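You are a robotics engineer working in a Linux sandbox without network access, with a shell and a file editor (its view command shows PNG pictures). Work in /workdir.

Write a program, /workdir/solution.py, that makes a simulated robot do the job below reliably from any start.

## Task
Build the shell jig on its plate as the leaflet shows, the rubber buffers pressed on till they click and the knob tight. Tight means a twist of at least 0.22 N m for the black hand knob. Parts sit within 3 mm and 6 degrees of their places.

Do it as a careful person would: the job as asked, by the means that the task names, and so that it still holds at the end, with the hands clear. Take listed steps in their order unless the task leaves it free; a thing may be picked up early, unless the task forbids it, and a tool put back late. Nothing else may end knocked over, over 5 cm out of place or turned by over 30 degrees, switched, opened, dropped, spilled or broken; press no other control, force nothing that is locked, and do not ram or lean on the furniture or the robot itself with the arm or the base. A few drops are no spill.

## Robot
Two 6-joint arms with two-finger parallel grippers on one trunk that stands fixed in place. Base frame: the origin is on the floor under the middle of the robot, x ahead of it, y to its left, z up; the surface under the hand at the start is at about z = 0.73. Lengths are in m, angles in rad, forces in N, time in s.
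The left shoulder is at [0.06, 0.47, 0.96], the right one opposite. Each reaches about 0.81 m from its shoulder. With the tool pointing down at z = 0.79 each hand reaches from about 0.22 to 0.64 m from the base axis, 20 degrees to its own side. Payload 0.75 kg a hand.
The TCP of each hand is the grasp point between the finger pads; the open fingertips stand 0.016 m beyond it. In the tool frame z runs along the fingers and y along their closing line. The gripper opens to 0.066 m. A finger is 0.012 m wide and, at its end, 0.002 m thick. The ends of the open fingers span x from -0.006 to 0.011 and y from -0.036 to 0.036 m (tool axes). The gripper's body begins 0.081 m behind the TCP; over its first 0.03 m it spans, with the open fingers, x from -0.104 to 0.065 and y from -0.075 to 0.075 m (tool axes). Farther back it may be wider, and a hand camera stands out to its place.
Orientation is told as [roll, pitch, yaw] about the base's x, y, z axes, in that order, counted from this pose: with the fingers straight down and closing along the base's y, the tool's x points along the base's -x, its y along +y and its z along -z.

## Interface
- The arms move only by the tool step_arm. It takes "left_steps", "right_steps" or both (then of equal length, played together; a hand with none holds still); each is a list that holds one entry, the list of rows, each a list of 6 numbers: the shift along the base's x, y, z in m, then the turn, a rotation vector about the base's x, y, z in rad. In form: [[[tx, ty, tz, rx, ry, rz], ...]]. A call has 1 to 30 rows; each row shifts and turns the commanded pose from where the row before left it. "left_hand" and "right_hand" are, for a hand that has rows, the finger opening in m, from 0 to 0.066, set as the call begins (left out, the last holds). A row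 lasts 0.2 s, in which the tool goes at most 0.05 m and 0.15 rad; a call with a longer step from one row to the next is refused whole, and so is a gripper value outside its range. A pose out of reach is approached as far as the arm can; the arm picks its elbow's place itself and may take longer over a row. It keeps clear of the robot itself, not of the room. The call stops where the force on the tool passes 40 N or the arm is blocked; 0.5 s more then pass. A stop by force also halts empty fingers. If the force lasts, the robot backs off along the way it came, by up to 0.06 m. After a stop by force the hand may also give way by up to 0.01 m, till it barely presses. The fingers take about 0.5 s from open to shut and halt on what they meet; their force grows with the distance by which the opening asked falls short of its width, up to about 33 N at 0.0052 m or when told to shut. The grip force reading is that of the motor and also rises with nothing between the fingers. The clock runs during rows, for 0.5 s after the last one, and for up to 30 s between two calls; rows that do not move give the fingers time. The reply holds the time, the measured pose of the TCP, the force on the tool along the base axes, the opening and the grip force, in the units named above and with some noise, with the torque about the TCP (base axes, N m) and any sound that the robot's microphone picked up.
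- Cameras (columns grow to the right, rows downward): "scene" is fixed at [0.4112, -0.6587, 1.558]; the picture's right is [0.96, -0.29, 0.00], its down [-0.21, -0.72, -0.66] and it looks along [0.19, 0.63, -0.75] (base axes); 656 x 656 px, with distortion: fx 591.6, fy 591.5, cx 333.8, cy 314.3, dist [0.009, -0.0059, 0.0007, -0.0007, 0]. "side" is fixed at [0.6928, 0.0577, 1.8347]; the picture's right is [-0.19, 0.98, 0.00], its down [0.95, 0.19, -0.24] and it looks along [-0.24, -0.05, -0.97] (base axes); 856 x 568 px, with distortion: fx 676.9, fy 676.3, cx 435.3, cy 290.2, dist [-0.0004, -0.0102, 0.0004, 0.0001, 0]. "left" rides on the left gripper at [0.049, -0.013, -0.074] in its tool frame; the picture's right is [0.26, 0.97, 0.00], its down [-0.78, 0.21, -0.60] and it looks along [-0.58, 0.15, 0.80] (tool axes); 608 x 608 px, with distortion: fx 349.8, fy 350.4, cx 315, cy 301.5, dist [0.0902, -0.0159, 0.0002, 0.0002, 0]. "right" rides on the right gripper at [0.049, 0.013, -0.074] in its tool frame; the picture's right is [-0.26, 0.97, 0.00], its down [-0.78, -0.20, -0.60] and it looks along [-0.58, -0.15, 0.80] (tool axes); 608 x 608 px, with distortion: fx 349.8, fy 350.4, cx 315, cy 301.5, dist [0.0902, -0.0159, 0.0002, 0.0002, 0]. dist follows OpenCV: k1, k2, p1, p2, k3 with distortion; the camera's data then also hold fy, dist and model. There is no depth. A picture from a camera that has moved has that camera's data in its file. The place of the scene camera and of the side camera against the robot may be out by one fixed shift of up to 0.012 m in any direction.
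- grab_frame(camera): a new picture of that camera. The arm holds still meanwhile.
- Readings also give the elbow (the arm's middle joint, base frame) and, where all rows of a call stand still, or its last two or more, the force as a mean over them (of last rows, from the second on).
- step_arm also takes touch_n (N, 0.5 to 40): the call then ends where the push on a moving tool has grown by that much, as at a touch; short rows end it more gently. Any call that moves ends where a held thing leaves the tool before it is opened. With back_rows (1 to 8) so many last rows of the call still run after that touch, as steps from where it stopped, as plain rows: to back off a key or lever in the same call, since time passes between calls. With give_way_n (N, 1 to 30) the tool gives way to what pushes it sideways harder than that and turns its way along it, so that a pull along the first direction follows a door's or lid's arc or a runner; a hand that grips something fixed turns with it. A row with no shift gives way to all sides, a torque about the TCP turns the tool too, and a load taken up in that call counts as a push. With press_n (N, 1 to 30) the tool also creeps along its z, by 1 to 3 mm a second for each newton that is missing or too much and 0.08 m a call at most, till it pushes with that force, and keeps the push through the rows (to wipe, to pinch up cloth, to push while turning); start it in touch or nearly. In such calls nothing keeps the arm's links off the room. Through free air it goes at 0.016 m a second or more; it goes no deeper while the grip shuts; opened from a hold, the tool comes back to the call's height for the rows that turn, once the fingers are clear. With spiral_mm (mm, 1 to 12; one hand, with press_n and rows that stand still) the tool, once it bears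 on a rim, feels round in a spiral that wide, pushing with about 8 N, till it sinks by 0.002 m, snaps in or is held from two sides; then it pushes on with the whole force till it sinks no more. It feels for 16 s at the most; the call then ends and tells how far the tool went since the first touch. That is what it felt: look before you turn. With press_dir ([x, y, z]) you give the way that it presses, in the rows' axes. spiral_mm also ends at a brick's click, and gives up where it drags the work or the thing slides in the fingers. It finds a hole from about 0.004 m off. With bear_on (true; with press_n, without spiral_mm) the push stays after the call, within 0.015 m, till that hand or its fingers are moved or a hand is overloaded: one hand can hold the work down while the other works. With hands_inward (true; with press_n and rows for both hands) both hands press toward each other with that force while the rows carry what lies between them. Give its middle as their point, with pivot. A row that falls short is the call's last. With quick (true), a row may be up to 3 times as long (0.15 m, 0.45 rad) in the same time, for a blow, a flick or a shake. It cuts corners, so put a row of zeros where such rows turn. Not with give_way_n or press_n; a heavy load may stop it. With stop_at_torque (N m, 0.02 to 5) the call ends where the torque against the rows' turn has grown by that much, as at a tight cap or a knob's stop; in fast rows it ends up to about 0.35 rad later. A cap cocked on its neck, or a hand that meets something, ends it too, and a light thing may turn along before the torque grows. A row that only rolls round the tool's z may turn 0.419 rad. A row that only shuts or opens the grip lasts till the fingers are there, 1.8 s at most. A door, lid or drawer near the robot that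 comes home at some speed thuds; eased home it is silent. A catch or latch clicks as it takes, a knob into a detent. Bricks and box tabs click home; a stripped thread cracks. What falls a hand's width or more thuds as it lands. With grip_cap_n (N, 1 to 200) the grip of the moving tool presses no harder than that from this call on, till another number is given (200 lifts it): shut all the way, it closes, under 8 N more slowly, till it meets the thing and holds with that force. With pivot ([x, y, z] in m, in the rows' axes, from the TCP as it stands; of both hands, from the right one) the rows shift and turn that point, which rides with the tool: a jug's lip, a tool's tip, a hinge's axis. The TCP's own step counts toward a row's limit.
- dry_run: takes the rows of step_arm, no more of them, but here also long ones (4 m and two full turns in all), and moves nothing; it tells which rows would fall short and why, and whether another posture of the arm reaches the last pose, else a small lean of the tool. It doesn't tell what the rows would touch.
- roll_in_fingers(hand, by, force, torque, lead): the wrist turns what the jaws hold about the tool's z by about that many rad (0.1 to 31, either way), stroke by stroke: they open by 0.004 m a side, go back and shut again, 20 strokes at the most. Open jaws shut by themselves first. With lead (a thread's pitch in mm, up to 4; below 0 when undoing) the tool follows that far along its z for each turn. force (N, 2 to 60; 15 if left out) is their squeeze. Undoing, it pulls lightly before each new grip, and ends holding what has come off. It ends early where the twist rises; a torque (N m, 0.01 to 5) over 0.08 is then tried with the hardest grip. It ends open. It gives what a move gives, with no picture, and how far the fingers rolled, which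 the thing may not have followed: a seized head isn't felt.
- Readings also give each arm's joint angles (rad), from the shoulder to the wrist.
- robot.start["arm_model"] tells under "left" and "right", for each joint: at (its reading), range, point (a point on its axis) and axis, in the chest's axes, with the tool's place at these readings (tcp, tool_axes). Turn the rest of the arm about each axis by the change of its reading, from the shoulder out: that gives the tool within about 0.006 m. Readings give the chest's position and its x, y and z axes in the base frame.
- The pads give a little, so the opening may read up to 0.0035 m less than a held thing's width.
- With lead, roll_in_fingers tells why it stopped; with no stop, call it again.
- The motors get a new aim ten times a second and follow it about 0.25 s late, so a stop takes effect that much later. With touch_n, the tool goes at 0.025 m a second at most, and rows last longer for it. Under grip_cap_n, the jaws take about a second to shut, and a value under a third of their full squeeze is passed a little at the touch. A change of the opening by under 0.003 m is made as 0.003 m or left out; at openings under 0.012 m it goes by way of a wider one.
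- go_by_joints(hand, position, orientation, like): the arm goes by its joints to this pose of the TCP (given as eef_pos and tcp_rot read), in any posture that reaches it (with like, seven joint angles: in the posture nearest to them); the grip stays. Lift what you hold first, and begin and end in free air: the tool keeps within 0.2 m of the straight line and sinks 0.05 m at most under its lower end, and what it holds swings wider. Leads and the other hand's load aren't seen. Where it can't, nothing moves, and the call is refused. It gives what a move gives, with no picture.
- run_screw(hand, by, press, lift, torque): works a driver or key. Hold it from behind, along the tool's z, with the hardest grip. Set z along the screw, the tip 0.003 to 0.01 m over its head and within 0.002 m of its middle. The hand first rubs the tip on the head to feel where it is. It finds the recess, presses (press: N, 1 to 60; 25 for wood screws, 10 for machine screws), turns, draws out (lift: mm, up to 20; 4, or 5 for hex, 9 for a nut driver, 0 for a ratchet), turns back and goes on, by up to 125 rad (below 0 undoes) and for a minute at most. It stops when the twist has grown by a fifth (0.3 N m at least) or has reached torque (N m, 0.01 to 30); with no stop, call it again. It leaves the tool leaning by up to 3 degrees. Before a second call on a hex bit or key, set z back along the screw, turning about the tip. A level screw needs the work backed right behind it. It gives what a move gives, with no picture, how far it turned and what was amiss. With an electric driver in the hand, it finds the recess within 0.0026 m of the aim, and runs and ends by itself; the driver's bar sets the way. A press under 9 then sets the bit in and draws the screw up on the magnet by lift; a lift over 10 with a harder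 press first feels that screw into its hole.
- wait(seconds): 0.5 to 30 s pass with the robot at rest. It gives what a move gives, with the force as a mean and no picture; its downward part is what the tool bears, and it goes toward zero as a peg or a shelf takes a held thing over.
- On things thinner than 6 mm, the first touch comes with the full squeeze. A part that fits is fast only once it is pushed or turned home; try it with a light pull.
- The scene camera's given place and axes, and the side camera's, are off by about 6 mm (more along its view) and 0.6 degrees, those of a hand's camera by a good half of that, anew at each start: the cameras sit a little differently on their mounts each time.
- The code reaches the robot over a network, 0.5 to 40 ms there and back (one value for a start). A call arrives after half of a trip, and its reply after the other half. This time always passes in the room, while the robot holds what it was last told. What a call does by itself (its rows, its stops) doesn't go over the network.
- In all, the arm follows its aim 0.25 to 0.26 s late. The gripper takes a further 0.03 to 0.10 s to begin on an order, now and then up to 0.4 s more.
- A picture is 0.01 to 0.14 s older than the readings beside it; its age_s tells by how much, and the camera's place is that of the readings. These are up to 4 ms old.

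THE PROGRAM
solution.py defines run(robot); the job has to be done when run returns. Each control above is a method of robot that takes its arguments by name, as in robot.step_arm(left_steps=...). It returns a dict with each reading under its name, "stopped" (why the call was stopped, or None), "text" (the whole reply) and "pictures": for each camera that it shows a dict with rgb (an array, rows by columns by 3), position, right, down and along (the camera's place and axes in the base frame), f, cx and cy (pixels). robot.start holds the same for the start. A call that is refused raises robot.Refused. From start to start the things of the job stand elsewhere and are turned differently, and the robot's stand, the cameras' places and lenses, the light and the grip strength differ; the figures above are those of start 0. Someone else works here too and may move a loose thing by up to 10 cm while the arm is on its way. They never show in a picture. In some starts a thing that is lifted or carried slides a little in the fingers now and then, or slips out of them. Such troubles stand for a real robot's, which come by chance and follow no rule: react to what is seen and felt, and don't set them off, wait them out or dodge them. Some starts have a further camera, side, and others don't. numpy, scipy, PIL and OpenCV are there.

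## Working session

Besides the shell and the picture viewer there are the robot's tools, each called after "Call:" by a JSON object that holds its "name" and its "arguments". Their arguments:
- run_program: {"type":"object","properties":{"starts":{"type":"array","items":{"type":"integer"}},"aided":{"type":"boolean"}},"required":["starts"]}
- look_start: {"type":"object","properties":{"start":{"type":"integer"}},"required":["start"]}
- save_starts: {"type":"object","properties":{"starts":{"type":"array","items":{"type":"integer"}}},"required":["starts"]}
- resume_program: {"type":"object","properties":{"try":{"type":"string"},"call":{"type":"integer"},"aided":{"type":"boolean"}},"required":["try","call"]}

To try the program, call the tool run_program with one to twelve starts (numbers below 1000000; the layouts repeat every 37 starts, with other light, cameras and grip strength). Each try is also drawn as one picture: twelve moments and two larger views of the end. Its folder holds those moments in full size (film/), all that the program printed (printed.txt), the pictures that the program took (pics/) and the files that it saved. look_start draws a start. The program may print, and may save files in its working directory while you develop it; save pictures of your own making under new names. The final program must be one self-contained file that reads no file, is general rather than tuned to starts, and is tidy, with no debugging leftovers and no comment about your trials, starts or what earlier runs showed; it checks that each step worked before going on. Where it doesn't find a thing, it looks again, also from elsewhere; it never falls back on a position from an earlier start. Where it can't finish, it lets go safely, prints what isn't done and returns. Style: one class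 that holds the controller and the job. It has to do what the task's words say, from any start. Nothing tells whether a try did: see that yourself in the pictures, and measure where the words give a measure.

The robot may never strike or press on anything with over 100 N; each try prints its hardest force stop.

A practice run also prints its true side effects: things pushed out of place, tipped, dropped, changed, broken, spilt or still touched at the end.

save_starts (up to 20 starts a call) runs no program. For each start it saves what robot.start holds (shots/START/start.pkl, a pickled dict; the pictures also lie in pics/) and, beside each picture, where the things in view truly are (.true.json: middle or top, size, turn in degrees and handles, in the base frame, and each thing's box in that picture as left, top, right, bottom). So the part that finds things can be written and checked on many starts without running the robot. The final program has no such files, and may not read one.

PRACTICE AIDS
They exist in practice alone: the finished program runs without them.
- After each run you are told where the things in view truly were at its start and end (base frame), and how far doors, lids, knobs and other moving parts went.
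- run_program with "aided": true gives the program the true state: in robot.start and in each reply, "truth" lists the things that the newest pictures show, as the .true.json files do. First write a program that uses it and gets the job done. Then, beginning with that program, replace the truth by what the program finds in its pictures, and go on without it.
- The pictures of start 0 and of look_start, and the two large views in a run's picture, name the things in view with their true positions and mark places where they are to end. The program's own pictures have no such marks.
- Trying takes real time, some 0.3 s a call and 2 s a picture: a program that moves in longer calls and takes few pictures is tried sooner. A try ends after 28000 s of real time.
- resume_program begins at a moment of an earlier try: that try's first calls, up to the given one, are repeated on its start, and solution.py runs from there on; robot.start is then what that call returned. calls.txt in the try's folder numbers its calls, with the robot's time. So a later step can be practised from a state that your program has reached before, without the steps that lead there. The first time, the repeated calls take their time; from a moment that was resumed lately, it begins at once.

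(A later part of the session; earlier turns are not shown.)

```bash
cd /workdir && cat src/c5_plan.py src/c6_handle.py src/c7_knob.py
```

```text
    # ------------------------------------------------------------ choosing grips
    def holds(self, part, T, rise, up=EZ, perch=None):
        """For each arm and grip, the easiest way to hold a part that stands at T, and on its way `up` from
        there by `rise`. To perch a buffer on a peg, part and hand may be tipped sideways."""
        kind, found = part.kind, {}
        self.chart(without=part)
        skins = {spare: hand_skin((WIDTH[kind] + spare) / 1000) for spare in SPARES}
        sparse = thinned(skins[min(SPARES)], 0.012)
        skews = np.radians(np.arange(-18, 19, 2)) if perch else [0]
        upright = [T @ like for like in likenesses(kind)]
        ways = np.array([nudged(way, np.r_[unit(np.cross(way[:3, 1], EZ)) * skew, 0, 0, 0], T[:3, 3] - 0.002 * EZ)
                         for way in upright for skew in skews])
        tipped = np.tile(np.square(skews), len(upright))
        for arm, (k, grip) in product(self.arms, enumerate(self.grips[kind])):
            if perch not in (None, grip.perch):
                continue
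            hands = ways @ grip.H
            usable = np.nonzero((hands[:, 2, 2] < -0.55) & (np.abs(hands[:, 2, 1]) < 0.5))[0]
            if not len(usable):
                continue
            costs = grip.cost + 2 * (1 + hands[:, 2, 2]) + 4 * np.abs(hands[:, 2, 1]) + 40 * tipped
            costs[usable] += np.maximum(*(strain(arm, hands[usable], high * up) for high in (0, rise)))
            usable = usable[costs[usable] < np.inf]
            best = Record(cost=np.inf)
            for n in sorted(usable[self.free(hands[usable], sparse)], key=lambda n: costs[n]):
                for spare, narrow in SPARES.items():
                    if costs[n] + narrow < best.cost:
                        total = costs[n] + narrow + CRAMPED.get(self.room(apply(hands[n], skins[spare])), 0)
                        if total < best.cost and self.room(apply(hands[n], skins[spare] - BACK_OFF * EZ)) > 0:
                            best = Record(cost=total, arm=arm, H=grip.H, force=grip.force, T=ways[n], up=up, perch=perch,
                                          upright=upright[n // len(skews)], opening=(WIDTH[kind] + spare) / 1000)
            if best.cost < np.inf:
                found[arm.side, k] = best
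        return found

    def target(self, place):
        return (place.host.part if place.host else self.board).T @ place.T

    def holds_at(self, part, place):
        """The ways to bring a part to a place. A buffer comes in aslant, clear of its rib's crown;
        on a peg that the arms hardly reach it is only perched."""
        T = self.target(place)
        if not len(place.entries):
            return self.holds(part, T, HOVER)
        if place.kind == 'knob':
            return self.strokes(part, T)
        up = EZ + 0.2 * unit((T - place.host.part.T)[:3, 3] * (1, 1, 0)) if place.host else EZ
        found = self.holds(part, T, place.entries[0] + 0.01, up, perch=False)
        if place.host and min((hold.cost for hold in found.values()), default=np.inf) > 5:
            found.update(self.holds(part, shifted(T, (PERCH + 0.001) * EZ), 0.015, up, perch=True))
        return found

    def strokes(self, knob, T):
        """For each arm and grip, the easiest stroke with the knob at T, of one to three fifths of a turn."""
        self.chart(without=knob)
        skin, found = hand_skin(KNOB_OPENING), {}
        ways = [T @ pose(turn(-EZ * k * KNOB_STEP)) for k in range(30)]
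        for arm, (k, grip) in product(self.arms, enumerate(self.grips['knob'])):
            if -grip.H[2, 2] > 0.85:
                costs = strain(arm, ways @ grip.H, 0.012 * EZ)
                for n in np.nonzero(costs < np.inf)[0]:
                    costs[n] += CRAMPED.get(self.room(apply(ways[n] @ grip.H, skin)), 0)
                cost, n, steps = min((np.roll(costs, -n)[:steps + 1].max() + 24 / steps, n, steps)
                                     for n in range(30) for steps in (6, 12, 18))
                if cost < np.inf:
                    found[arm.side, k] = Record(cost=cost + grip.cost + 30 * (1 + grip.H[2, 2]), arm=arm, H=grip.H, T=ways[n],
                                                force=FULL_GRIP, up=EZ, perch=False, opening=KNOB_OPENING, steps=steps)
        return found

    def free_spots(self, part):
        """Two free spots on the mat (mm): one that both arms reach, and one where an arm can turn the part over."""
        spots = np.array([(x, y, 0) for x in range(-140, 61, 20) for y in range(-380, 181, 10) if x < -130 or y < -235])
        at = apply(self.board.T, spots / 1000)
        others = [apply(body.T, body.shape.outline) for body in self.loose() if body is not part] + [at[:1] + EZ]
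        crowded = 8 * np.maximum(0.06 + 0.025 * (part.kind == 'strap') - cKDTree(np.vstack(others)).query(at)[0], 0)
        far = np.array([np.linalg.norm((at - shoulder)[:, :2], axis=1) for shoulder in SHOULDER.values()])
        return spots[np.argmin(far.max(0) + crowded)], spots[np.argmin(np.abs(far.min(0) - 0.38) + 2 * crowded)]

    def stops(self, part, lying):
        """Places on the mat where a part can be put down, to be taken anew."""
        shared, roomy = self.free_spots(part)
        if not lying:
            return [place(part.kind, spot, heading=heading) for spot in (shared, roomy)
                    for heading in (np.arange(6) * np.pi / 3 if part.kind == 'strap' else [0])]
        stops = [place(part.kind, roomy) for _ in range(8 * (part.kind != 'strap'))]
        for k, stop in enumerate(stops):
            R = turn(EZ * k * np.pi / 4) @ turn(EY * np.pi / 2)
            stop.T = pose(R, roomy / 1000 + (WIDTH[part.kind] / 2 * EZ - LOOKS[part.kind][2] * R[:, 2]) / 1000)
            stop.points = np.array([LOOKS[part.kind][2] * EZ]) / 1000
        return stops

    def next_move(self, part, goals):
        """The first move on the easiest way to one of the places `goals`: the hold to take the part by,
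        the place to put it, and the hold there."""
        def easiest(holds, nodes):
            return min(((node.rest + holds[key].cost + node.holds[key].cost + part.shunned.get(key, 0), key, node)
                        for node in nodes for key in holds.keys() & node.holds.keys()),
                       key=lambda link: link[0], default=(np.inf, None, None))

        here = self.holds(part, part.T, 0.04)
        nodes = [Record(place=goal, holds=holds, rest=0.0) for goal, holds in goals]
        least = min((hold.cost for node in nodes for hold in node.holds.values()), default=np.inf)
        for lying in (False, True) if here and least < np.inf and part.kind in LOOKS else ():
            if easiest(here, nodes)[0] < least + (4 if lying else 2) * STOP_COST + 2:
                break
            more = [Record(place=stop, holds=self.holds_at(part, stop), rest=np.inf) for stop in self.stops(part, lying)]
            nodes += more
            for node in more + more:
                node.rest = easiest(node.holds, nodes)[0] + STOP_COST
        cost, key, node = easiest(here, nodes)
        if cost == np.inf:
            raise RuntimeError('there is no way to get at the %s' % part.kind)
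        part.shunned[key] = part.shunned.get(key, 0) + 1
        return here[key], node.place, node.holds[key]

    def fingertip_pose(self, part, spot):
        """The easiest way for an arm to set its shut fingertips on a spot of a part: arm, hand pose, point of touch."""
        self.chart(without=part)
        skin, best = hand_skin(0), Record(cost=np.inf)
        for arm, aside, lean, roll in product(self.arms, np.radians(range(-60, 61, 10)), np.radians(range(0, 46, 5)),
                                              np.radians((0, -45, 45, -90, 90))):
            R = tool_axes(heading_to(arm.side, spot) + aside, lean, roll)
            tip = TIP + TIP_SIZE * np.clip(-4 * R[2], -1, 1)
            T = pose(R, spot - R @ tip)
            cost = 4 * lean ** 2 + abs(aside) + strain(arm, [T], HOVER * EZ)[0]
            if cost < best.cost:
                cost += 2 * CRAMPED.get(self.room(apply(T, skin) - 0.003 * EZ), 0)
            if cost < best.cost:
                best = Record(cost=cost, arm=arm, T=T, tip=tip)
        if best.cost == np.inf:
            raise RuntimeError('no finger gets onto the %s' % part.kind)
        return best.arm, best.T, best.tip

    # ------------------------------------------------------------ taking and setting
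    def follow(self, view, part, usual, unusual):
        """Lay a part that is not held on its edges in a view. False if they are not there."""
        fit, _ = find_again(view, part, self.bodies, middle(part), usual, unusual)
        if fit.score > 0.38:
            part.T = fit.motion @ part.T
        return fit.score > 0.38

    def pick(self, part, hold):
        arm = hold.arm
        part.T = hold.upright
        ahead = inverse(part.T) @ hold.T @ hold.H
        back = -(part.T @ ahead)[:3, 2] * BACK_OFF
        self.travel(arm, shifted(part.T @ ahead, back))
        self.set_fingers(arm, hold.opening)
        if not self.follow(self.look(arm), part, FOLLOWING_SPREAD[part.rests], GUESS_SPREAD[part.rests]):
            raise RuntimeError('the %s is no longer where it was' % part.kind)
        self.arrive(arm, shifted(part.T @ ahead, 0.55 * back), 0.35 * back, within=0.0015)
        self.arrive(arm, part.T @ ahead, 0.4 * back, within=0.0013)
        self.set_fingers(arm, 0, grip_cap_n=hold.force)
        if not -0.0055 < arm.gap - WIDTH[part.kind] / 1000 < 0.0035:
            raise RuntimeError('the fingers did not close on the %s' % part.kind)
        pad = pose(p=apply(hold.H, PAD))
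        off = twist_between(inverse(self.hand(arm)) @ part.T @ pad, inverse(hold.H) @ pad)
        arm.held, arm.grip = part, nudged(inverse(hold.H), off * (0, 1, 0, 1, 0, 1), PAD)
        arm.taken, arm.load, part.fixed = arm.grip, MASS.get(part.kind, 0.01), False
        arm.source = Record(**{**vars(hold), 'T': part.T @ ahead @ inverse(hold.H)})
        self.shift(arm, 0.03 * EZ)

    def observe(self, arm):
        """Find where the hand truly is and how the part sits in it, also if that has slid."""
        if self.see_held(arm, self.look(arm)) < 0.35:
            raise RuntimeError('the %s is not to be seen in the hand' % arm.held.kind)

    def push(self, arm, point, force, steps=3):
        """Bear down at a point with a force, little by little."""
        lead = torques(arm.side, arm.q, point, -force * EZ) / STIFFNESS
        slack = arm.q + usual_lag(arm.side, arm.q, np.sign(lead) * (np.abs(lead) > 0.002), arm.load)
        self.send(arm, [chain(arm.side, slack + lead * k / steps)[0] for k in range(1, steps + 1)], pause=2)

    def press(self, arm, point, forces):
        """Bear down at a point of the hand, harder and harder, till there is a click."""
        for force in forces:
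            if not self.clicked and np.linalg.norm(self.reading[arm.side + '_contact_force']) < 32:
                self.push(arm, apply(self.hand(arm), point), force, 4)
        self.ease(arm)

    def ease(self, arm):
        """Take a push off."""
        slack = chain(arm.side, arm.q + usual_lag(arm.side, arm.q, 0, arm.load))[0]
        self.send(arm, between(arm.aim, slack, 0.02))

    def height(self, arm, target, points):
        return (apply(arm.held.T, points) - apply(target, points))[:, 2].mean()

    def lower(self, arm, target, height, points, force, short):
        """Let a held part down to a height over its target, if need be with a push. False if it stays `short` of that."""
        left = self.height(arm, target, points) - height
        if left > short:
            self.shift(arm, -left * EZ, step=0.003 + 0.03 * left)
        for share in (0.5, 1):
            if self.height(arm, target, points) - height > short:
                self.push(arm, apply(arm.held.T, points).mean(0), share * force)
        return self.height(arm, target, points) - height <= short

    def hand_for(self, hold):
        """The hand's pose that has the held part at its place. To perch a part, the hand keeps the turn that was planned."""
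        T = pose((hold.T @ hold.H @ hold.arm.grip)[:3, :3], hold.T[:3, 3]) if hold.perch else hold.T
        return T @ inverse(hold.arm.grip)

    def hover(self, hold, height):
        self.travel(hold.arm, shifted(self.hand_for(hold), height * EZ + HOVER * hold.up))
        self.observe(hold.arm)

    def enter(self, hold, entry, depth, points):
        """Lead a held part some depth into a mouth that it meets at the height `entry`. The way in is first
        rehearsed in the air. After a miss the part is looked at anew."""
        arm, back = hold.arm, (0.01 + depth) * hold.up
        for attempt in range(8):
            aside = 0.0007 * (attempt > 1) * (EX * np.cos(2.4 * attempt) + EY * np.sin(2.4 * attempt))
            mouth = shifted(self.hand_for(hold), aside + entry * EZ)
            self.arrive(arm, shifted(mouth, 0.005 * hold.up), back, apply(arm.grip, points))
            self.come_in(arm, shifted(mouth, -depth * hold.up), back, apply(arm.grip, points).mean(0))
            if self.lower(arm, hold.T, entry - depth, points, 2.5, depth / 2):
                return
            self.shift(arm, HOVER * hold.up)
            self.observe(arm)
        raise RuntimeError('the %s does not go in' % arm.held.kind)

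    def put(self, hold, entries, points):
        """Bring a held part over its place, lead it through the mouths on its way and let it down."""
        arm, target = hold.arm, hold.T
        self.hover(hold, max(entries, default=0))
        if not len(entries):
            self.arrive(arm, shifted(self.hand_for(hold), 0.004 * EZ), 0.012 * EZ, apply(arm.grip, points), 0.0015)
        for entry in entries:
            if entry < entries[0] - 2 * HOVER:
                self.lower(arm, target, entry + HOVER, points, 3, 0.004)
                self.observe(arm)
            self.enter(hold, entry, min(entry, 0.005), points)
        return self.lower(arm, target, -0.001, points, 5 if len(entries) else 2, 0.001)

    def release(self, arm, opening):
        """Open the fingers and draw them back."""
        self.ease(arm)
        self.set_fingers(arm, opening)
        arm.held, arm.load = None, 0.0
        self.shift(arm, -BACK_OFF * self.hand(arm)[:3, 2])

    def perch(self, hold, points):
        """Set a buffer on a peg's tip and let it go. The finger that it then leans on stands it up, and it slides down."""
        arm, hold.T = hold.arm, shifted(hold.T, -0.001 * EZ)
        self.hover(hold, 0)
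        self.enter(hold, 0.01 - PERCH, 0.01 - PERCH, points)
        self.ease(arm)
        self.set_fingers(arm, 0.025)
        arm.held, arm.load, hand = None, 0.0, self.hand(arm)
        lower = -np.sign(hand[2, 1]) * hand[:3, 1]
        beside = (apply(hand, TIP) + lower * arm.opening / 2 - hold.upright[:3, 3]) @ unit(lower * (1, 1, 0))
        inward = unit(lower * (1, 1, 0)) * (0.011 - beside) * (abs(hand[2, 1]) > 0.1)
        self.glide(arm, shifted(hand, inward + 0.006 * EZ), shifted(hand, inward + 0.016 * EZ), step=0.003)
        self.shift(arm, -HOVER * hand[:3, 2])

    def press_home(self, part):
        """Press on a part's top with the shut fingertips of the arm that does so best, and tell which that was."""
        def top():
            return apply(part.T, part.shape.outline[:, 2].max() * EZ)

        arm, T, tip = self.fingertip_pose(part, top())
        self.travel(arm, shifted(T, HOVER * EZ))
        self.follow(self.look(arm), part, SEATED_SPREAD, SEATED_SPREAD)
        self.set_fingers(arm, 0, grip_cap_n=FULL_GRIP)
        T = shifted(T, top() - apply(T, tip))
        self.arrive(arm, shifted(T, 0.005 * EZ), 0.015 * EZ, [tip], 0.001)
        self.come_in(arm, shifted(T, -0.003 * EZ), 0.015 * EZ, tip)
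        self.press(arm, tip, (3, 7, 10, 13, 16) if part.kind == 'buffer' else (3, 7))
        self.glide(arm, shifted(T, HOVER * EZ))
        self.set_fingers(arm, 0.035)
        return arm


    # ------------------------------------------------------------ the knob
    def stroke(self, hold, height, start, end, step=0.14, **options):
        """Lead the hand clockwise round the stud from one angle to another, as it holds the knob when that
        starts at a height over its seat. True if the knob resists with the torque to stop at."""
        hands = (shifted(hold.T, max(height - PITCH * angle / (2 * np.pi), -0.0005) * EZ) @ pose(turn(-EZ * angle)) @ hold.H
                 for angle in np.linspace(start, end, 2 + int(abs(end - start) / step))[1:])
        self.drive(hold.arm, [self.joints(hold.arm, hand) for hand in hands], **options)
        twist = -np.dot(self.reading[hold.arm.side + '_moment'], self.pose_read(hold.arm)[:3, 2])
        return bool(self.reading['stopped']) or twist > options.get('stop_at_torque', np.inf) + 0.06

    def regrip(self, hold, height, force):
        """Let go of the knob, go back to where the strokes begin, and take it again."""
        arm, half = hold.arm, hold.steps * KNOB_STEP / 2
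        angle = half - wrap(half + turn_between(self.hand(arm)[:3, :3], (hold.T @ hold.H)[:3, :3])[2])
        if arm.opening == 0:
            self.ease(arm)
            self.set_fingers(arm, KNOB_OPENING)
            self.stroke(hold, height, angle, 0)
        self.set_fingers(arm, 0, grip_cap_n=force)
        if abs(arm.gap - WIDTH['knob'] / 1000) > 0.005:
            raise RuntimeError('the fingers did not close on the knob')

    def start_thread(self, hold, place):
        """Set the held knob on the stud, and turn it under a light push till a light pull no longer lifts it."""
        arm = hold.arm
        self.hover(hold, place.entries[0])
        self.enter(hold, place.entries[0], 0.0035, place.points)
        hold.H = inverse(arm.grip)
        for _ in range(6):
            self.push(arm, arm.held.T[:3, 3], 3)
            self.stroke(hold, self.height(arm, hold.T, place.points) - 0.003, 0, hold.steps * KNOB_STEP, 0.1)
            height = self.height(arm, hold.T, place.points)
            self.push(arm, arm.held.T[:3, 3], -3)
            if self.height(arm, hold.T, place.points) < height + 0.002:
                return self.release(arm, KNOB_OPENING)
            self.lower(arm, hold.T, height, place.points, 3, 0.001)
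            self.regrip(hold, height, FULL_GRIP)
        raise RuntimeError("the knob's thread does not take")

    def tighten(self, place):
        """Run the knob down in a grip that slips before the thread is strained, then draw it tight slowly.
        Tells which arm has done so."""
        hold = min(self.strokes(place.part, self.target(place)).values(), key=lambda hold: hold.cost, default=None)
        if hold is None:
            raise RuntimeError('no hand can turn the knob')
        arm, height, angle = hold.arm, self.misfit(place.part, place)[1], hold.steps * KNOB_STEP
        hand = shifted(hold.T @ hold.H, height * EZ)
        self.travel(arm, shifted(hand, -BACK_OFF * hand[:3, 2]))
        self.set_fingers(arm, KNOB_OPENING)
        self.look(arm)
        self.arrive(arm, hand, -0.015 * hand[:3, 2], within=0.0013)
        for _ in range(60):
            self.regrip(hold, height, SLIPPING_GRIP)
            if self.stroke(hold, height, 0, angle, stop_at_torque=0.12):
                for _ in range(2):
                    self.regrip(hold, height, FULL_GRIP)
                    if self.stroke(hold, height, 0, 0.29, 0.01, stop_at_torque=KNOB_TORQUE):
                        self.release(arm, KNOB_OPENING)
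                        place.part.T = shifted(place.part.T, -self.misfit(place.part, place)[1] * EZ)
                        return arm
            height -= PITCH * angle / (2 * np.pi)
        raise RuntimeError('the knob does not get tight')
```

```bash
cd /workdir && cat src/c8_job.py src/g6_finding.py src/g7_grips.py src/tail.py harness.py
```

```text
    # ------------------------------------------------------------ the job
    def prepare(self):
        """Find how the cameras sit, where the board is, how the arms err and where the small parts lie."""
        for arm in self.arms:
            self.find_mount(arm)
        self.start_arms()
        if self.find_board(self.picture('scene')) < 0.3:
            raise RuntimeError('the plate is not to be seen')
        for arm in self.arms:
            self.calibrate(arm)

    def set_down(self, hold, points):
        """Put the held part on the mat, and see how it has come to lie."""
        part = hold.arm.held
        self.put(hold, (), points)
        self.release(hold.arm, hold.opening)
        part.T, part.rests = shifted(hold.T, (part.T - hold.T)[:3, 3] * (1, 1, 0)), True
        if not self.follow(self.look(hold.arm), part, FOLLOWING_SPREAD[True], GUESS_SPREAD[True]):
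            raise RuntimeError('the %s did not stay where it was put' % part.kind)

    def carry(self, part, goals):
        """Take a part, by way of as many stops on the mat as it needs, till it is held as one of the goals asks."""
        goals = [(goal, self.holds_at(part, goal)) for goal in goals]
        for _ in range(5):
            take, place, hold = self.next_move(part, goals)
            self.pick(part, take)
            if any(place is goal for goal, _ in goals):
                return hold
            self.set_down(hold, place.points)
        raise RuntimeError('the %s does not come to lie as it should' % part.kind)

    def clear_site(self):
        """Move aside the loose parts that the jig would bury or hide from the hands."""
        for part in self.loose():
            if within(BUILDING_SITE, apply(inverse(self.board.T), middle(part))) and self.examine(part):
                stops = self.stops(part, False)
                self.set_down(self.carry(part, stops), stops[0].points)

    def choose(self, kind):
        """The part of a kind that is next: the nearest rib in the rack, or the loose part with the most room."""
        if kind not in LOOKS:
            return next(body for body in self.bodies if body.kind == kind and not body.placed)
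        for _ in range(4):
            if kind in self.lost or not self.loose(kind):
                self.seek([kind], self.lost.pop(kind, None), 1 if self.loose(kind) else 3)
            for part in sorted(self.loose(kind), key=lambda part: (part.troubles, -self.elbow_room(part)))[:1]:
                if self.examine(part):
                    return part
                self.lost[kind] = middle(part)
        raise RuntimeError('no %s is to be found' % kind)

    def elbow_room(self, part):
        return min((np.linalg.norm(middle(part) - middle(other)) for other in self.loose() if other is not part), default=1)

    def likest(self, T, kind, other):
        """Of the poses that make no difference from T for a kind of part, the one turned most like another."""
        return min((T @ like for like in likenesses(kind)), key=lambda T: np.abs(T - other)[:3, :3].sum())

    def misfit(self, part, place):
        """How far a part is beside its place and above it, and how much it leans."""
        target = self.target(place)
        T = self.likest(part.T, part.kind, target)
        off = apply(T, place.points) - apply(target, place.points)
        return np.linalg.norm(off[:, :2], axis=1).max(), off[:, 2].max(), np.arccos(min(T[2, 2], 1))

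    def insert(self, hold, place):
        """Put the held part in its place and let go of it."""
        if place.kind == 'knob':
            return self.start_thread(hold, place)
        if hold.perch:
            return self.perch(hold, place.points)
        self.put(hold, place.entries, place.points)
        if place.kind == 'buffer':
            self.press(hold.arm, PAD, (8, 11))
        self.release(hold.arm, hold.opening)

    def bring(self, place):
        """Fetch a part and put it in its place, and tell which arm did. After a trouble on the way in, the part
        is drawn out again, unless it is caught there or has left the hand right over its place."""
        part = self.choose(place.kind)
        part.troubles += 1
        hold = self.carry(part, [place])
        arm, self.clicked = hold.arm, False
        try:
            self.insert(hold, place)
        except RuntimeError:
            beside, above, _ = self.misfit(part, place)
            caught = self.clicked or place.kind == 'knob' and above < place.entries[0] - 0.002
            if arm.held and arm.gap > SHUT and not caught:
                self.shift(arm, max(place.entries[0] + 0.01 - above, 0) * hold.up * (beside < 0.01))
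                raise
            if beside > 0.004:
                raise
            self.release(arm, hold.opening)
        if place.kind != 'knob':
            part.T = shifted(self.likest(self.target(place), part.kind, part.T), 0.002 * EZ * (place.kind == 'buffer' and not self.clicked))
        place.part, part.placed = part, True
        return arm

    def sits(self, arm, place):
        """Look, if need be from more sides, whether the part that was put in a place is all the way down."""
        part = place.part
        views = (self.look_at(middle(part), 0.16, k - 1) if k or not arm else self.look(arm) for k in range(3))
        found = any(view and self.follow(view, part, SEATED_SPREAD, GUESS_SPREAD[False]) for view in views)
        beside, above, lean = self.misfit(part, place)
        if not found or beside > 0.003 or lean > 0.6 or above > place.entries[0]:
            place.part, part.placed = None, False
            self.lose(part)
            raise RuntimeError('the %s is not in its place' % part.kind)
        return above < 0.002 and lean < 0.07

    def fill(self, place):
        """Bring a part to its place and see that it is home: a buffer once it has clicked, the knob once it is tight."""
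        arm = None if place.part else self.bring(place)
        for pushes in range(4):
            if pushes:
                arm = self.tighten(place) if place.kind == 'knob' else self.press_home(place.part)
            fast = {'buffer': self.clicked, 'knob': pushes > 0}.get(place.kind, True)
            place.done = place.kind == 'buffer' and fast or self.sits(arm, place) and fast
            if place.done:
                place.part.fixed = place.kind not in LOOKS
                return
        raise RuntimeError('the %s does not go home' % place.kind)

    # ------------------------------------------------------------ troubles
    def lose(self, part):
        """Note that a part has to be looked for."""
        if part.kind in LOOKS:
            self.forget(part)
            self.lost[part.kind] = middle(part)

    def put_back(self, arm):
        """Put a held part back where it was taken."""
        part, hold = arm.held, arm.source
        if part.kind in LOOKS:
            return self.set_down(hold, np.array([LOOKS[part.kind][2] * EZ]) / 1000)
        foot = part.shape.outline[:, 2].min()
        self.put(hold, [RACK_HIGH / 1000], np.array([(-0.045, 0, foot), (0.045, 0, foot)]))
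        self.release(arm, hold.opening)
        part.T = hold.T

    def recover(self):
        """Put back what is still held, by feel if it can't be made out, note what is lost, and get the hands clear."""
        for arm in self.arms:
            with suppress(RuntimeError):
                if arm.held and arm.gap > SHUT:
                    self.put_back(arm)
            with suppress(RuntimeError):
                if arm.held and arm.gap > SHUT:
                    self.travel(arm, shifted(arm.source.T @ arm.source.H, 2 * HOVER * EZ))
                    self.glide(arm, arm.source.T @ arm.source.H, step=0.003)
            part, arm.held = arm.held, None
            if part:
                self.lose(part)
                part.T = arm.source.T
            if arm.opening == 0:
                self.release(arm, min(arm.gap + 0.012, OPEN))

    def persist(self, step, *arguments, tries=5):
        """Do a step, and do it anew after a trouble."""
        for left in reversed(range(tries)):
            try:
                return step(*arguments)
            except RuntimeError as trouble:
                print('Trouble:', trouble)
                self.recover()
                if not left:
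                    raise

    def build(self):
        try:
            self.prepare()
            self.persist(self.seek, list(LOOKS), None, 2)
            with suppress(RuntimeError):
                self.persist(self.clear_site)
            for place in self.places:
                self.persist(self.fill, place)
        except (RuntimeError, self.robot.Refused) as trouble:
            print('Gave up:', trouble)
        for arm in self.arms:
            with suppress(RuntimeError, self.robot.Refused):
                self.park(arm)
        left = [place.kind for place in self.places if not place.done]
        print('Not done: ' + ', '.join(left) if left else 'The jig is built and its knob is tight.')
# ---------------------------------------------------------------- how the small parts look
# For each kind: its colour, the radius of its patch of that colour, the height of its middle (mm).
LOOKS = {'knob': ('black', 18, 15), 'buffer': ('black', 10, 8.5), 'post': ('red', 11, 24), 'sleeve': ('brass', 8, 9),
         'strap': ('blue', 20, 6), 'pin': ('steel', 6.5, 19)}
SAME_BOTH_WAYS = ('pin', 'sleeve')
SEEK_AREA = (-222, 235, -600, 450)
SEEK_SPOTS = ((-110, -340), (-20, -420), (90, -330), (-30, -260), (130, -190), (-150, -190), (-150, -30), (140, -30),
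              (-150, 140), (130, 140), (0, 300), (-120, -500), (110, -500))
SLANTS = ((0, 0), (0.7, 0.15), (-0.7, 0.15))
LEVELS = np.array([-MAT_THICK, 0, BLOCK_TOP, PLATE_TOP]) / 1000


def colour_masks(view, mat_colour):
    """Which pixels have the colour of which parts, judged against the colour of the mat."""
    red, green, blue = np.log(np.maximum(cv2.GaussianBlur(view.image, (0, 0), 1.0), 3) / mat_colour).transpose(2, 0, 1)
    light, warm, lush = (red + green + blue) / 3, red - blue, green - (red + blue) / 2
    shade = np.clip(128 + 100 * light, 0, 255).astype(np.uint8)
    return {'black': ((light < -0.8) | (light < -0.2) & (lush < -0.07)) & (np.abs(warm) < 0.35),
            'red': (lush < -0.35) & (warm > 0.6),
            'brass': (lush > 0.02) & (warm > 0.85),
            'blue': warm < -0.4,
            'steel': (lush < -0.055) & (np.abs(warm) < 0.24) & (light > -0.3),
            'uneven': cv2.absdiff(shade, cv2.medianBlur(shade, 61)) > 10}


def outline_mask(view, body):
    """The pixels within a body's outline."""
    hull = cv2.convexHull(np.round(project(view, apply(body.T, body.shape.outline))).astype(np.int32))
    return cv2.fillConvexPoly(np.zeros(view.hidden.shape, np.uint8), hull, 1) > 0


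def within(box, points, wider=0):
    """Which points (m) lie over a box (mm)."""
    x, y = points[..., 0] * 1000, points[..., 1] * 1000
    return (x > box[0] - wider) & (x < box[1] + wider) & (y > box[2] - wider) & (y < box[3] + wider)


def patches(mask, seen, radius):
    """Cells of a map around which a patch of about that radius stands out."""
    def mean(r):
        return cv2.GaussianBlur((mask & seen).astype(np.float32), (0, 0), r) / np.maximum(
            cv2.GaussianBlur(seen.astype(np.float32), (0, 0), r), 0.1)

    inner = mean(0.6 * radius)
    response = inner - 1.15 * mean(1.2 * radius)
    peaks = (response == cv2.dilate(response, np.ones((2 * int(radius) + 1,) * 2))) & (response > 0.2) & (inner > 0.5)
    peaks &= cv2.GaussianBlur(seen.astype(np.float32), (0, 0), 0.6 * radius) > 0.8
    return sorted(map(tuple, np.argwhere(peaks)), key=lambda cell: -response[cell])


def ways_to_lie(kind):
    """Axes that a part may have, and whether it then rests on a level face."""
    spins = {'strap': range(0, 360, 10), 'knob': range(0, 72, 12)}.get(kind, [0])
    tilts = [0] if kind == 'strap' else range(0, 91 if kind in SAME_BOTH_WAYS else 181, 30)
    return [(Rotation.from_euler('ZYZ', (heading, tilt, spin), degrees=True).as_matrix(), tilt % 90 == 0)
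            for tilt in tilts for heading in range(0, 360, {0: 360, 90: 15, 180: 360}.get(tilt, 30))
            for spin in spins[::3 if tilt % 180 else 1]]


def middle(body):
    return apply(body.T, EZ * LOOKS[body.kind][2] / 1000 if body.kind in LOOKS else body.shape.outline.mean(0))


# How far a part may be from a first guess and from where it was last seen, as a twist about its middle:
# one that rests on a level face (True), and one that leans (False). And how far one may be that sits in its place.
GUESS_SPREAD = {True: np.diag([0.004, 0.004, 0.2, 0.004, 0.004, 0.0007]) ** 2,
                False: np.diag([0.2, 0.2, 0.2, 0.005, 0.005, 0.005]) ** 2}
FOLLOWING_SPREAD = {True: np.diag([0.004, 0.004, 0.05, 0.002, 0.002, 0.0005]) ** 2,
                    False: np.diag([0.04, 0.04, 0.04, 0.0015, 0.0015, 0.0015]) ** 2}
SEATED_SPREAD = np.diag([0.01, 0.01, 0.005, 0.0005, 0.0005, 0.002]) ** 2


def is_plain(part):
    """Whether the view that a part was last fitted to leaves no doubt that it is there."""
    return part.score > 0.42 and part.contrast > (0.15 if part.kind == 'pin' else 0.5)


# ---------------------------------------------------------------- how the parts are held
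WIDTH = {'long rib': 12, 'tall rib': 12, 'low rib': 12, 'buffer': 20, 'post': 20, 'pin': 14, 'sleeve': 18,
         'strap': 26, 'knob': 37}
MASS = {'long rib': 0.15, 'tall rib': 0.12, 'low rib': 0.09, 'strap': 0.05, 'sleeve': 0.03, 'pin': 0.03, 'post': 0.03}
# Heights at which the pads may meet a small part (mm), the best one first.
PAD_HEIGHTS = {'buffer': (8.5, 10, 11.5, 7, 13), 'post': (28, 22), 'pin': (19, 22, 16), 'sleeve': (10, 12, 8, 6),
               'strap': (7.5, 9), 'knob': (16, 18, 14)}
FULL_GRIP, LIGHT_GRIP, SLIPPING_GRIP = 200, 8, 14
# How far a part may sit from where it was taken, and how far if it has slid, as a twist about the pads.
GRIP_SPREAD = np.diag([0.012, 0.02, 0.012, 0.001, 0.0005, 0.001]) ** 2
SLID_SPREAD = np.diag([0.008, 0.1, 0.008, 0.004, 0.0004, 0.004]) ** 2


def grips(kind, rib):
    """The ways to hold a part: the hand's pose in the part's frame, and what speaks against each."""
    if kind in PAD_HEIGHTS:
        pads = [((x, 1.1 * (kind == 'knob'), z), 0.3 * k + abs(x) / 10) for k, z in enumerate(PAD_HEIGHTS[kind])
                for x in ((0, -12, 12) if kind == 'strap' else (0,))]
        leans = {'strap': range(-48, 49, 6), 'knob': range(-174, 181, 6)}.get(kind, [15, 21, 27, *range(0, 181, 6)])
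    else:
        frame, solid = rib.solids[0]
        face = np.flip(solid.grid[len(solid.grid) // 2], 0)
        inside = cv2.distanceTransform(face.astype(np.uint8), cv2.DIST_L2, 3) * solid.size * 1000
        pads, leans = [], range(-50, 51, 5)
        for x, deep in product(range(-72, 73, 6), (17, 25, 33, 41)):
            column = inside[:, int((x / 1000 - solid.low[0]) / solid.size)]
            row = np.argmax(column > 0) + int(deep / 1000 / solid.size)
            if row < len(column) and column[row] > 6.5:
                pads.append(((x, 0, (solid.high[1] - row * solid.size) * 1000), abs(x) / 20 + 3 * (17 / deep) ** 2 - 0.5))
    found = [Record(H=pose(R, np.array(pad) / 1000 - R @ PAD), cost=cost, force=FULL_GRIP, perch=False) for pad, cost in pads
             for R in (tool_axes(0, np.radians(lean), roll) for lean in leans for roll in (0, np.pi))]
    return found + perch_grips() if kind == 'buffer' else found


def perch_grips():
    """Grips high on a buffer and near the pads' edge, which leave the hand most room behind the jig.
    With a light squeeze the buffer also stays wedged between fingers that are tipped sideways."""
    return [Record(H=pose(R, np.array([0, -0.05 * wedge, 14]) / 1000 - R @ (PAD + 0.0015 * EX)), cost=2 + abs(wedge) / 4,
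                   force=LIGHT_GRIP if wedge else FULL_GRIP, perch=True)
            for wedge, lean in product((0, -12, 12), range(18, 39, 2))
            for R in [turn(EX * np.radians(wedge)) @ tool_axes(0, np.radians(lean))]]


def likenesses(kind):
    """The turns of a part that make no difference to it."""
    count = {'strap': 1, 'knob': 5}.get(kind, 72 if kind == 'buffer' else 36 if kind in PAD_HEIGHTS else 2)
    spins = [pose(turn(EZ * 2 * np.pi * k / count)) for k in range(count)]
    if kind in SAME_BOTH_WAYS:
        spins += [spin @ pose(turn(EX * np.pi), EZ * LOOKS[kind][2] / 500) for spin in spins]
    return spins


def strain(arm, hands, shift):
    """What speaks against the postures for these poses of a hand, each with a shift: joints near their limits,
    above all a stretched elbow, and a twisted wrist."""
    hands = np.array(hands)
    hands[:, :3, 3] += shift - arm.error[BASE]
    q = joints_for(arm.side, hands) - arm.error[ZERO]
    spare = np.maximum(np.minimum(q - LOWEST, HIGHEST - q), 0)
    cost = 2 * np.maximum(1 - spare / 0.3, 0).sum(1) + 1.2 / (spare[:, 2] + 0.16) + 0.3 * np.abs(q[:, [3, 5]]).sum(1)
    return np.where(spare.min(1) < 0.05, np.inf, cost)


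# ---------------------------------------------------------------- the leaflet
BACK_OFF, HOVER = 0.035, 0.02
PERCH = 0.005
PITCH, KNOB_OPENING, KNOB_STEP, KNOB_TORQUE = 0.00125, 0.054, np.radians(12), 0.45
# By how much the fingers may be opened wider than a part (mm), and what speaks against that and against a tight margin.
SPARES = {12: 0, 7: 1, 4: 2.5}
CRAMPED = {-1: np.inf, 0: np.inf, 1: 4, 2: 1.8, 3: 0.7}
# What a stop on the mat is worth in such terms, and where on the board no part should be left while the jig grows.
STOP_COST = 4
BUILDING_SITE = (-105, 240, -150, 200)


def place(kind, at, entries=(), points=((0, 0, 0),), heading=0.0, host=None):
    """Where a part goes (mm, on the board or on the part at the place `host`), how high above that it meets
    each mouth that it has to enter, and which of its points must be in line there."""
    return Record(kind=kind, T=pose(turn(EZ * heading), np.array(at) / 1000), entries=np.array(entries) / 1000,
                  points=np.array(points) / 1000, host=host, part=None, done=False)


def leaflet():
    """The places of all parts, in the order in which they are filled."""
    tab, slots = ((-60, 0, -10), (60, 0, -10)), ((-SLOT_X, 0, 0), (SLOT_X, 0, 0))
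    long_ribs = [place('long rib', (x, 0, PLATE_TOP), [10], tab, np.pi / 2) for x in (SLOT_X, -SLOT_X)]
    cross_ribs = [place(kind, (0, y, PLATE_TOP), [top, 54.6], slots)
                  for kind, y, top in (('tall rib', 0, 130), ('low rib', -RIB_Y, 113), ('low rib', RIB_Y, 113))]
    buffers = [place('buffer', (x, 0, SHELF[cross_ribs[k].kind]), [10], host=cross_ribs[k])
               for x in (PEG_X, -PEG_X) for k in (1, 0, 2)]
    return long_ribs + cross_ribs + buffers + [
        place('post', (0, POST_Y, PLATE_TOP - 10), [10]),
        place('sleeve', (0, STUD_Y, PLATE_TOP), [STUD_HIGH]),
        place('pin', (0, PIN_Y, PLATE_TOP - 10), [10]),
        place('strap', (0, STUD_Y - 3.5, PLATE_TOP + 18), [STUD_HIGH - 18], ((3.5, 0, 0), (-24.6, 0, 0)), np.pi / 2),
        place('knob', (0, STUD_Y, PLATE_TOP + 30), [STUD_HIGH - 30])]




def run(robot):
    JigBuilder(robot).build()
import sys,pickle,time,traceback,copy
np.set_printoptions(linewidth=200,suppress=True)
KINDS={'long rib':'long rib','low cross rib':'low rib','tall cross rib':'tall rib','stop post':'post','heel pin':'pin','brass sleeve':'sleeve','clamp strap':'strap','rubber buffer':'buffer','black hand knob':'knob'}
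LOG=open('log.txt','w')
def log(*a): print(*a,file=LOG,flush=True)
class Spy:
    def __init__(s,r): s.r=r; s.start=r.start; s.Refused=r.Refused; s.n=0; s.np=0; s.log=[]; s.truth=r.start.get('truth'); s.t0=time.time(); s.tr=0; s.start0=s.truth
    def __getattr__(s,name):
        f=getattr(s.r,name)
        def g(**k):
            t=time.time(); x=f(**k); s.tr+=time.time()-t; s.n+=1
            if name=='grab_frame': s.np+=1; s.pic=x['pictures'][k['camera']]
            if x.get('truth'): s.truth=x['truth']
            s.log.append((name,k,{a:b for a,b in x.items() if a not in('pictures','truth')}))
            if x.get('stopped'): log('   STOPPED',s.n,x['stopped'])
            for l in x.get('text','').split('\n'):
                if any(w in l.lower() for w in('sound','microphone','click','thud','heard')): log('   SOUND',s.n,l)
            return x
        return g
def mm(v): return str((np.array(v)*1000).round(1).tolist()).replace(',','')
def showh(h,b):
    T=h.T@h.H; R=T[:3,:3]
    return '%s cost %.1f pad %s rel %.0f lean %.0f skew %.0f cam %s open %.0f q %s%s'%(h.arm.side,h.cost,mm(apply(h.H,PAD)),np.degrees(np.arccos(-h.H[2,2])),np.degrees(np.arccos(-R[2,2])),np.degrees(np.arcsin(R[2,1])),'under' if R[2,0]<=0 else 'over',h.opening*1000,b.joints(h.arm,T).round(2),' perch'*bool(h.perch))
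def light(b):
    return Record(**{k:(v.copy() if isinstance(v,np.ndarray) else v) for k,v in vars(b).items() if k!='shape'})
def tilt(T): return np.degrees(np.arccos(np.clip(T[2,2],-1,1)))
def boxc(part): return apply(part.T,(part.shape.outline.max(0)+part.shape.outline.min(0))/2)
class Dev(JigBuilder):
    def __init__(s,robot):
        super().__init__(Spy(robot)); s.views=[]; s.drives=[]
        lo=[t['centre'] for t in s.robot.start0 or [] if t['name']=='tall cross rib']
        s.O=np.array([lo[0][0]+0.01,lo[0][1]-0.259,0.742]) if lo else None
    def p(s,*a): log('[%d %.0fs]'%(s.robot.n,time.time()-s.robot.t0),*a)
    def picture(s,camera):
        v=super().picture(camera); v.n=len(s.views); v.cam=camera; v.call=s.robot.n; v.truth=s.robot.truth; s.flush(); s.views.append(v)
        cv2.imwrite('im%03d.jpg'%v.n,s.robot.pic['rgb'][...,::-1],[cv2.IMWRITE_JPEG_QUALITY,97,cv2.IMWRITE_JPEG_SAMPLING_FACTOR,cv2.IMWRITE_JPEG_SAMPLING_FACTOR_444]); return v
    def flush(s):
        if s.views and not hasattr(s.views[-1],'bodies'): s.note(s.views[-1])
        for v in s.views[:-4]: v.image=v.masks=v.maps=v.hidden=None
    def note(s,v):
        v.bodies=[light(b) for b in s.bodies]
        for a in s.arms:
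            if a.side==v.cam and a.mount is not None: v.hand=s.hand(a); v.gap=a.gap; v.q=a.q.copy(); v.load=a.load; v.mount=a.mount; v.grip=a.grip; v.taken=a.taken
    def look(s,arm):
        T=s.hand(arm); v=super().look(arm); d=twist_between(s.hand(arm),T); s.p('look',arm.side,'im',v.n,'score %.2f'%v.score,'corr',mm(d)); return v
    def see_held(s,arm,view):
        g=arm.grip.copy(); r=super().see_held(arm,view); s.p('  held','%.2f'%r,'grip',mm(twist_between(arm.grip@pose(p=apply(inverse(g),PAD)),g@pose(p=apply(inverse(g),PAD)))),s.desc(arm.held),s.tr(arm.held)); return r
    def tr(s,part):
        th=[t for t in (s.robot.truth or []) if KINDS.get(t['name'])==part.kind]
        if not th or s.O is None: return ''
        c=apply(inverse(s.board.T),boxc(part)); t=min(th,key=lambda t:np.linalg.norm(t['centre']-s.O-c))
        return 'TRUE %s tilt %s'%(mm(t['centre']-s.O),t['tilt'])
    def desc(s,part): return '%s %s tilt %.0f'%(part.kind,mm(apply(inverse(s.board.T),boxc(part))),tilt(part.T))
    def follow(s,view,part,*a):
        T=part.T.copy(); r=super().follow(view,part,*a); s.p('  follow',r,mm(twist_between(part.T,T)),s.desc(part),s.tr(part)); return r
    def examine(s,part):
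        r=super().examine(part); s.p('examine',r,s.desc(part),'rests',part.rests,s.tr(part)); return r
    def seek(s,*a,**k):
        s.p('seek',a[0]); super().seek(*a,**k); s.p('sought; missing',s.missing())
        for p in s.loose(None if len(a[0])>1 else a[0][0]): log('     ',s.desc(p),'%.2f'%p.score)
    def next_move(s,part,goals):
        t=time.time(); r=super().next_move(part,goals); s.p('PLAN %.0fs'%(time.time()-t),s.desc(part),'\n     take',showh(r[0],s),'\n     put ',showh(r[2],s),'at',mm(apply(inverse(s.board.T),r[2].T[:3,3])),'tilt %.0f'%tilt(r[2].T)); return r
    def pick(s,part,hold):
        try: super().pick(part,hold)
        finally: s.p('picked',part.kind,'gap',hold.arm.gap)
    def push(s,arm,point,force,*a):
        T=s.hand(arm); super().push(arm,point,force,*a); s.p('    push',force,'moved',mm(twist_between(s.hand(arm),T)),'F',s.reading[arm.side+'_contact_force'],'gap',arm.gap)
    def lower(s,arm,target,height,points,*a,**k):
        n=s.robot.n; r=super().lower(arm,target,height,points,*a,**k); s.p('  lower to',mm(height),r,'calls',s.robot.n-n,'off',mm(twist_between(arm.held.T,shifted(target,height*EZ)))); return r
    def send(s,arm,*a,**k):
        s.flush(); return super().send(arm,*a,**k)
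    def drive(s,arm,path,**k):
        q0=arm.q.copy(); super().drive(arm,path,**k)
        s.drives.append(Record(side=arm.side,n=s.robot.n,q0=q0,goal=path[-1],q=arm.q.copy(),aim=joints_for(arm.side,arm.aim),trim=arm.trim.copy(),way=arm.way,load=arm.load,k=k,rows=len(path),F=s.reading[arm.side+'_contact_force'],M=s.reading[arm.side+'_moment']))
    def arrive(s,arm,T,*a,**k):
        n=s.robot.n; super().arrive(arm,T,*a,**k); s.p('  arrive',s.robot.n-n,'to',mm(twist_between(s.hand(arm),T)))
    def fill(s,pl):
        k=[p is pl for p in s.places].index(True); s.p('=== PLACE',k,pl.kind)
        super().fill(pl); s.checkpoint('p%d'%k)
    def recover(s):
        e=sys.exc_info()[1]; s.p('!!! TROUBLE',e,[f.name for f in traceback.extract_tb(e.__traceback__) if f.name!='persist'][::1][-9:] if e else ''); super().recover(); s.p('recovered')
    def sits(s,arm,pl):
        r=super().sits(arm,pl); s.p('  sits',r,mm(s.misfit(pl.part,pl))); return r
    def stroke(s,hold,h,a,e,*k,**o):
        r=super().stroke(hold,h,a,e,*k,**o)
        if e>a: s.p('  stroke',mm(h),r,'%.2f'%-np.dot(s.reading[hold.arm.side+'_moment'],s.pose_read(hold.arm)[:3,2]),hold.arm.gap)
        return r
    def dump(s):
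        s.flush()
        pickle.dump(dict(views=[{k:x for k,x in vars(v).items() if k not in('image','hidden','masks','maps')} for v in s.views],drives=s.drives,log=s.robot.log,errors=[a.error for a in s.arms]),open('dev.pkl','wb'))
        print('real %.0f s, of it robot %.0f s, calls %d, pictures %d, sim %.0f s'%(time.time()-s.robot.t0,s.robot.tr,s.robot.n,s.robot.np,s.reading['time_s']))
    def checkpoint(s,name):
        st={k:v for k,v in vars(s).items() if k not in('robot','shapes','grips','map','views','drives','reading','ground')}
        class P(pickle.Pickler):
            def persistent_id(_,o): return next((k for k,x in s.shapes.items() if x is o),None)
        with open('ck_%s.pkl'%name,'wb') as f: P(f).dump(st)
        s.p('CHECKPOINT',name)
    def restore(s):
        import io,base64,zlib
        class U(pickle.Unpickler):
            def persistent_load(_,k): return s.shapes[k]
        sts=[U(io.BytesIO(zlib.decompress(base64.b64decode(d)))).load() for d in CKS]
        st=min(sts,key=lambda st:sum(np.abs(a.q-c.q).sum() for a,c in zip(st['arms'],s.arms)))
        log('restore',sum(np.abs(a.q-c.q).sum() for a,c in zip(st['arms'],s.arms)))
        vars(s).update(st); s.chart_ground()
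        s.read(s.robot.start)
def run(robot):
    b=Dev(robot)
    try: main(b)
    except Exception as e: traceback.print_exc(file=LOG); print('EXC',repr(e))
    b.dump()
```

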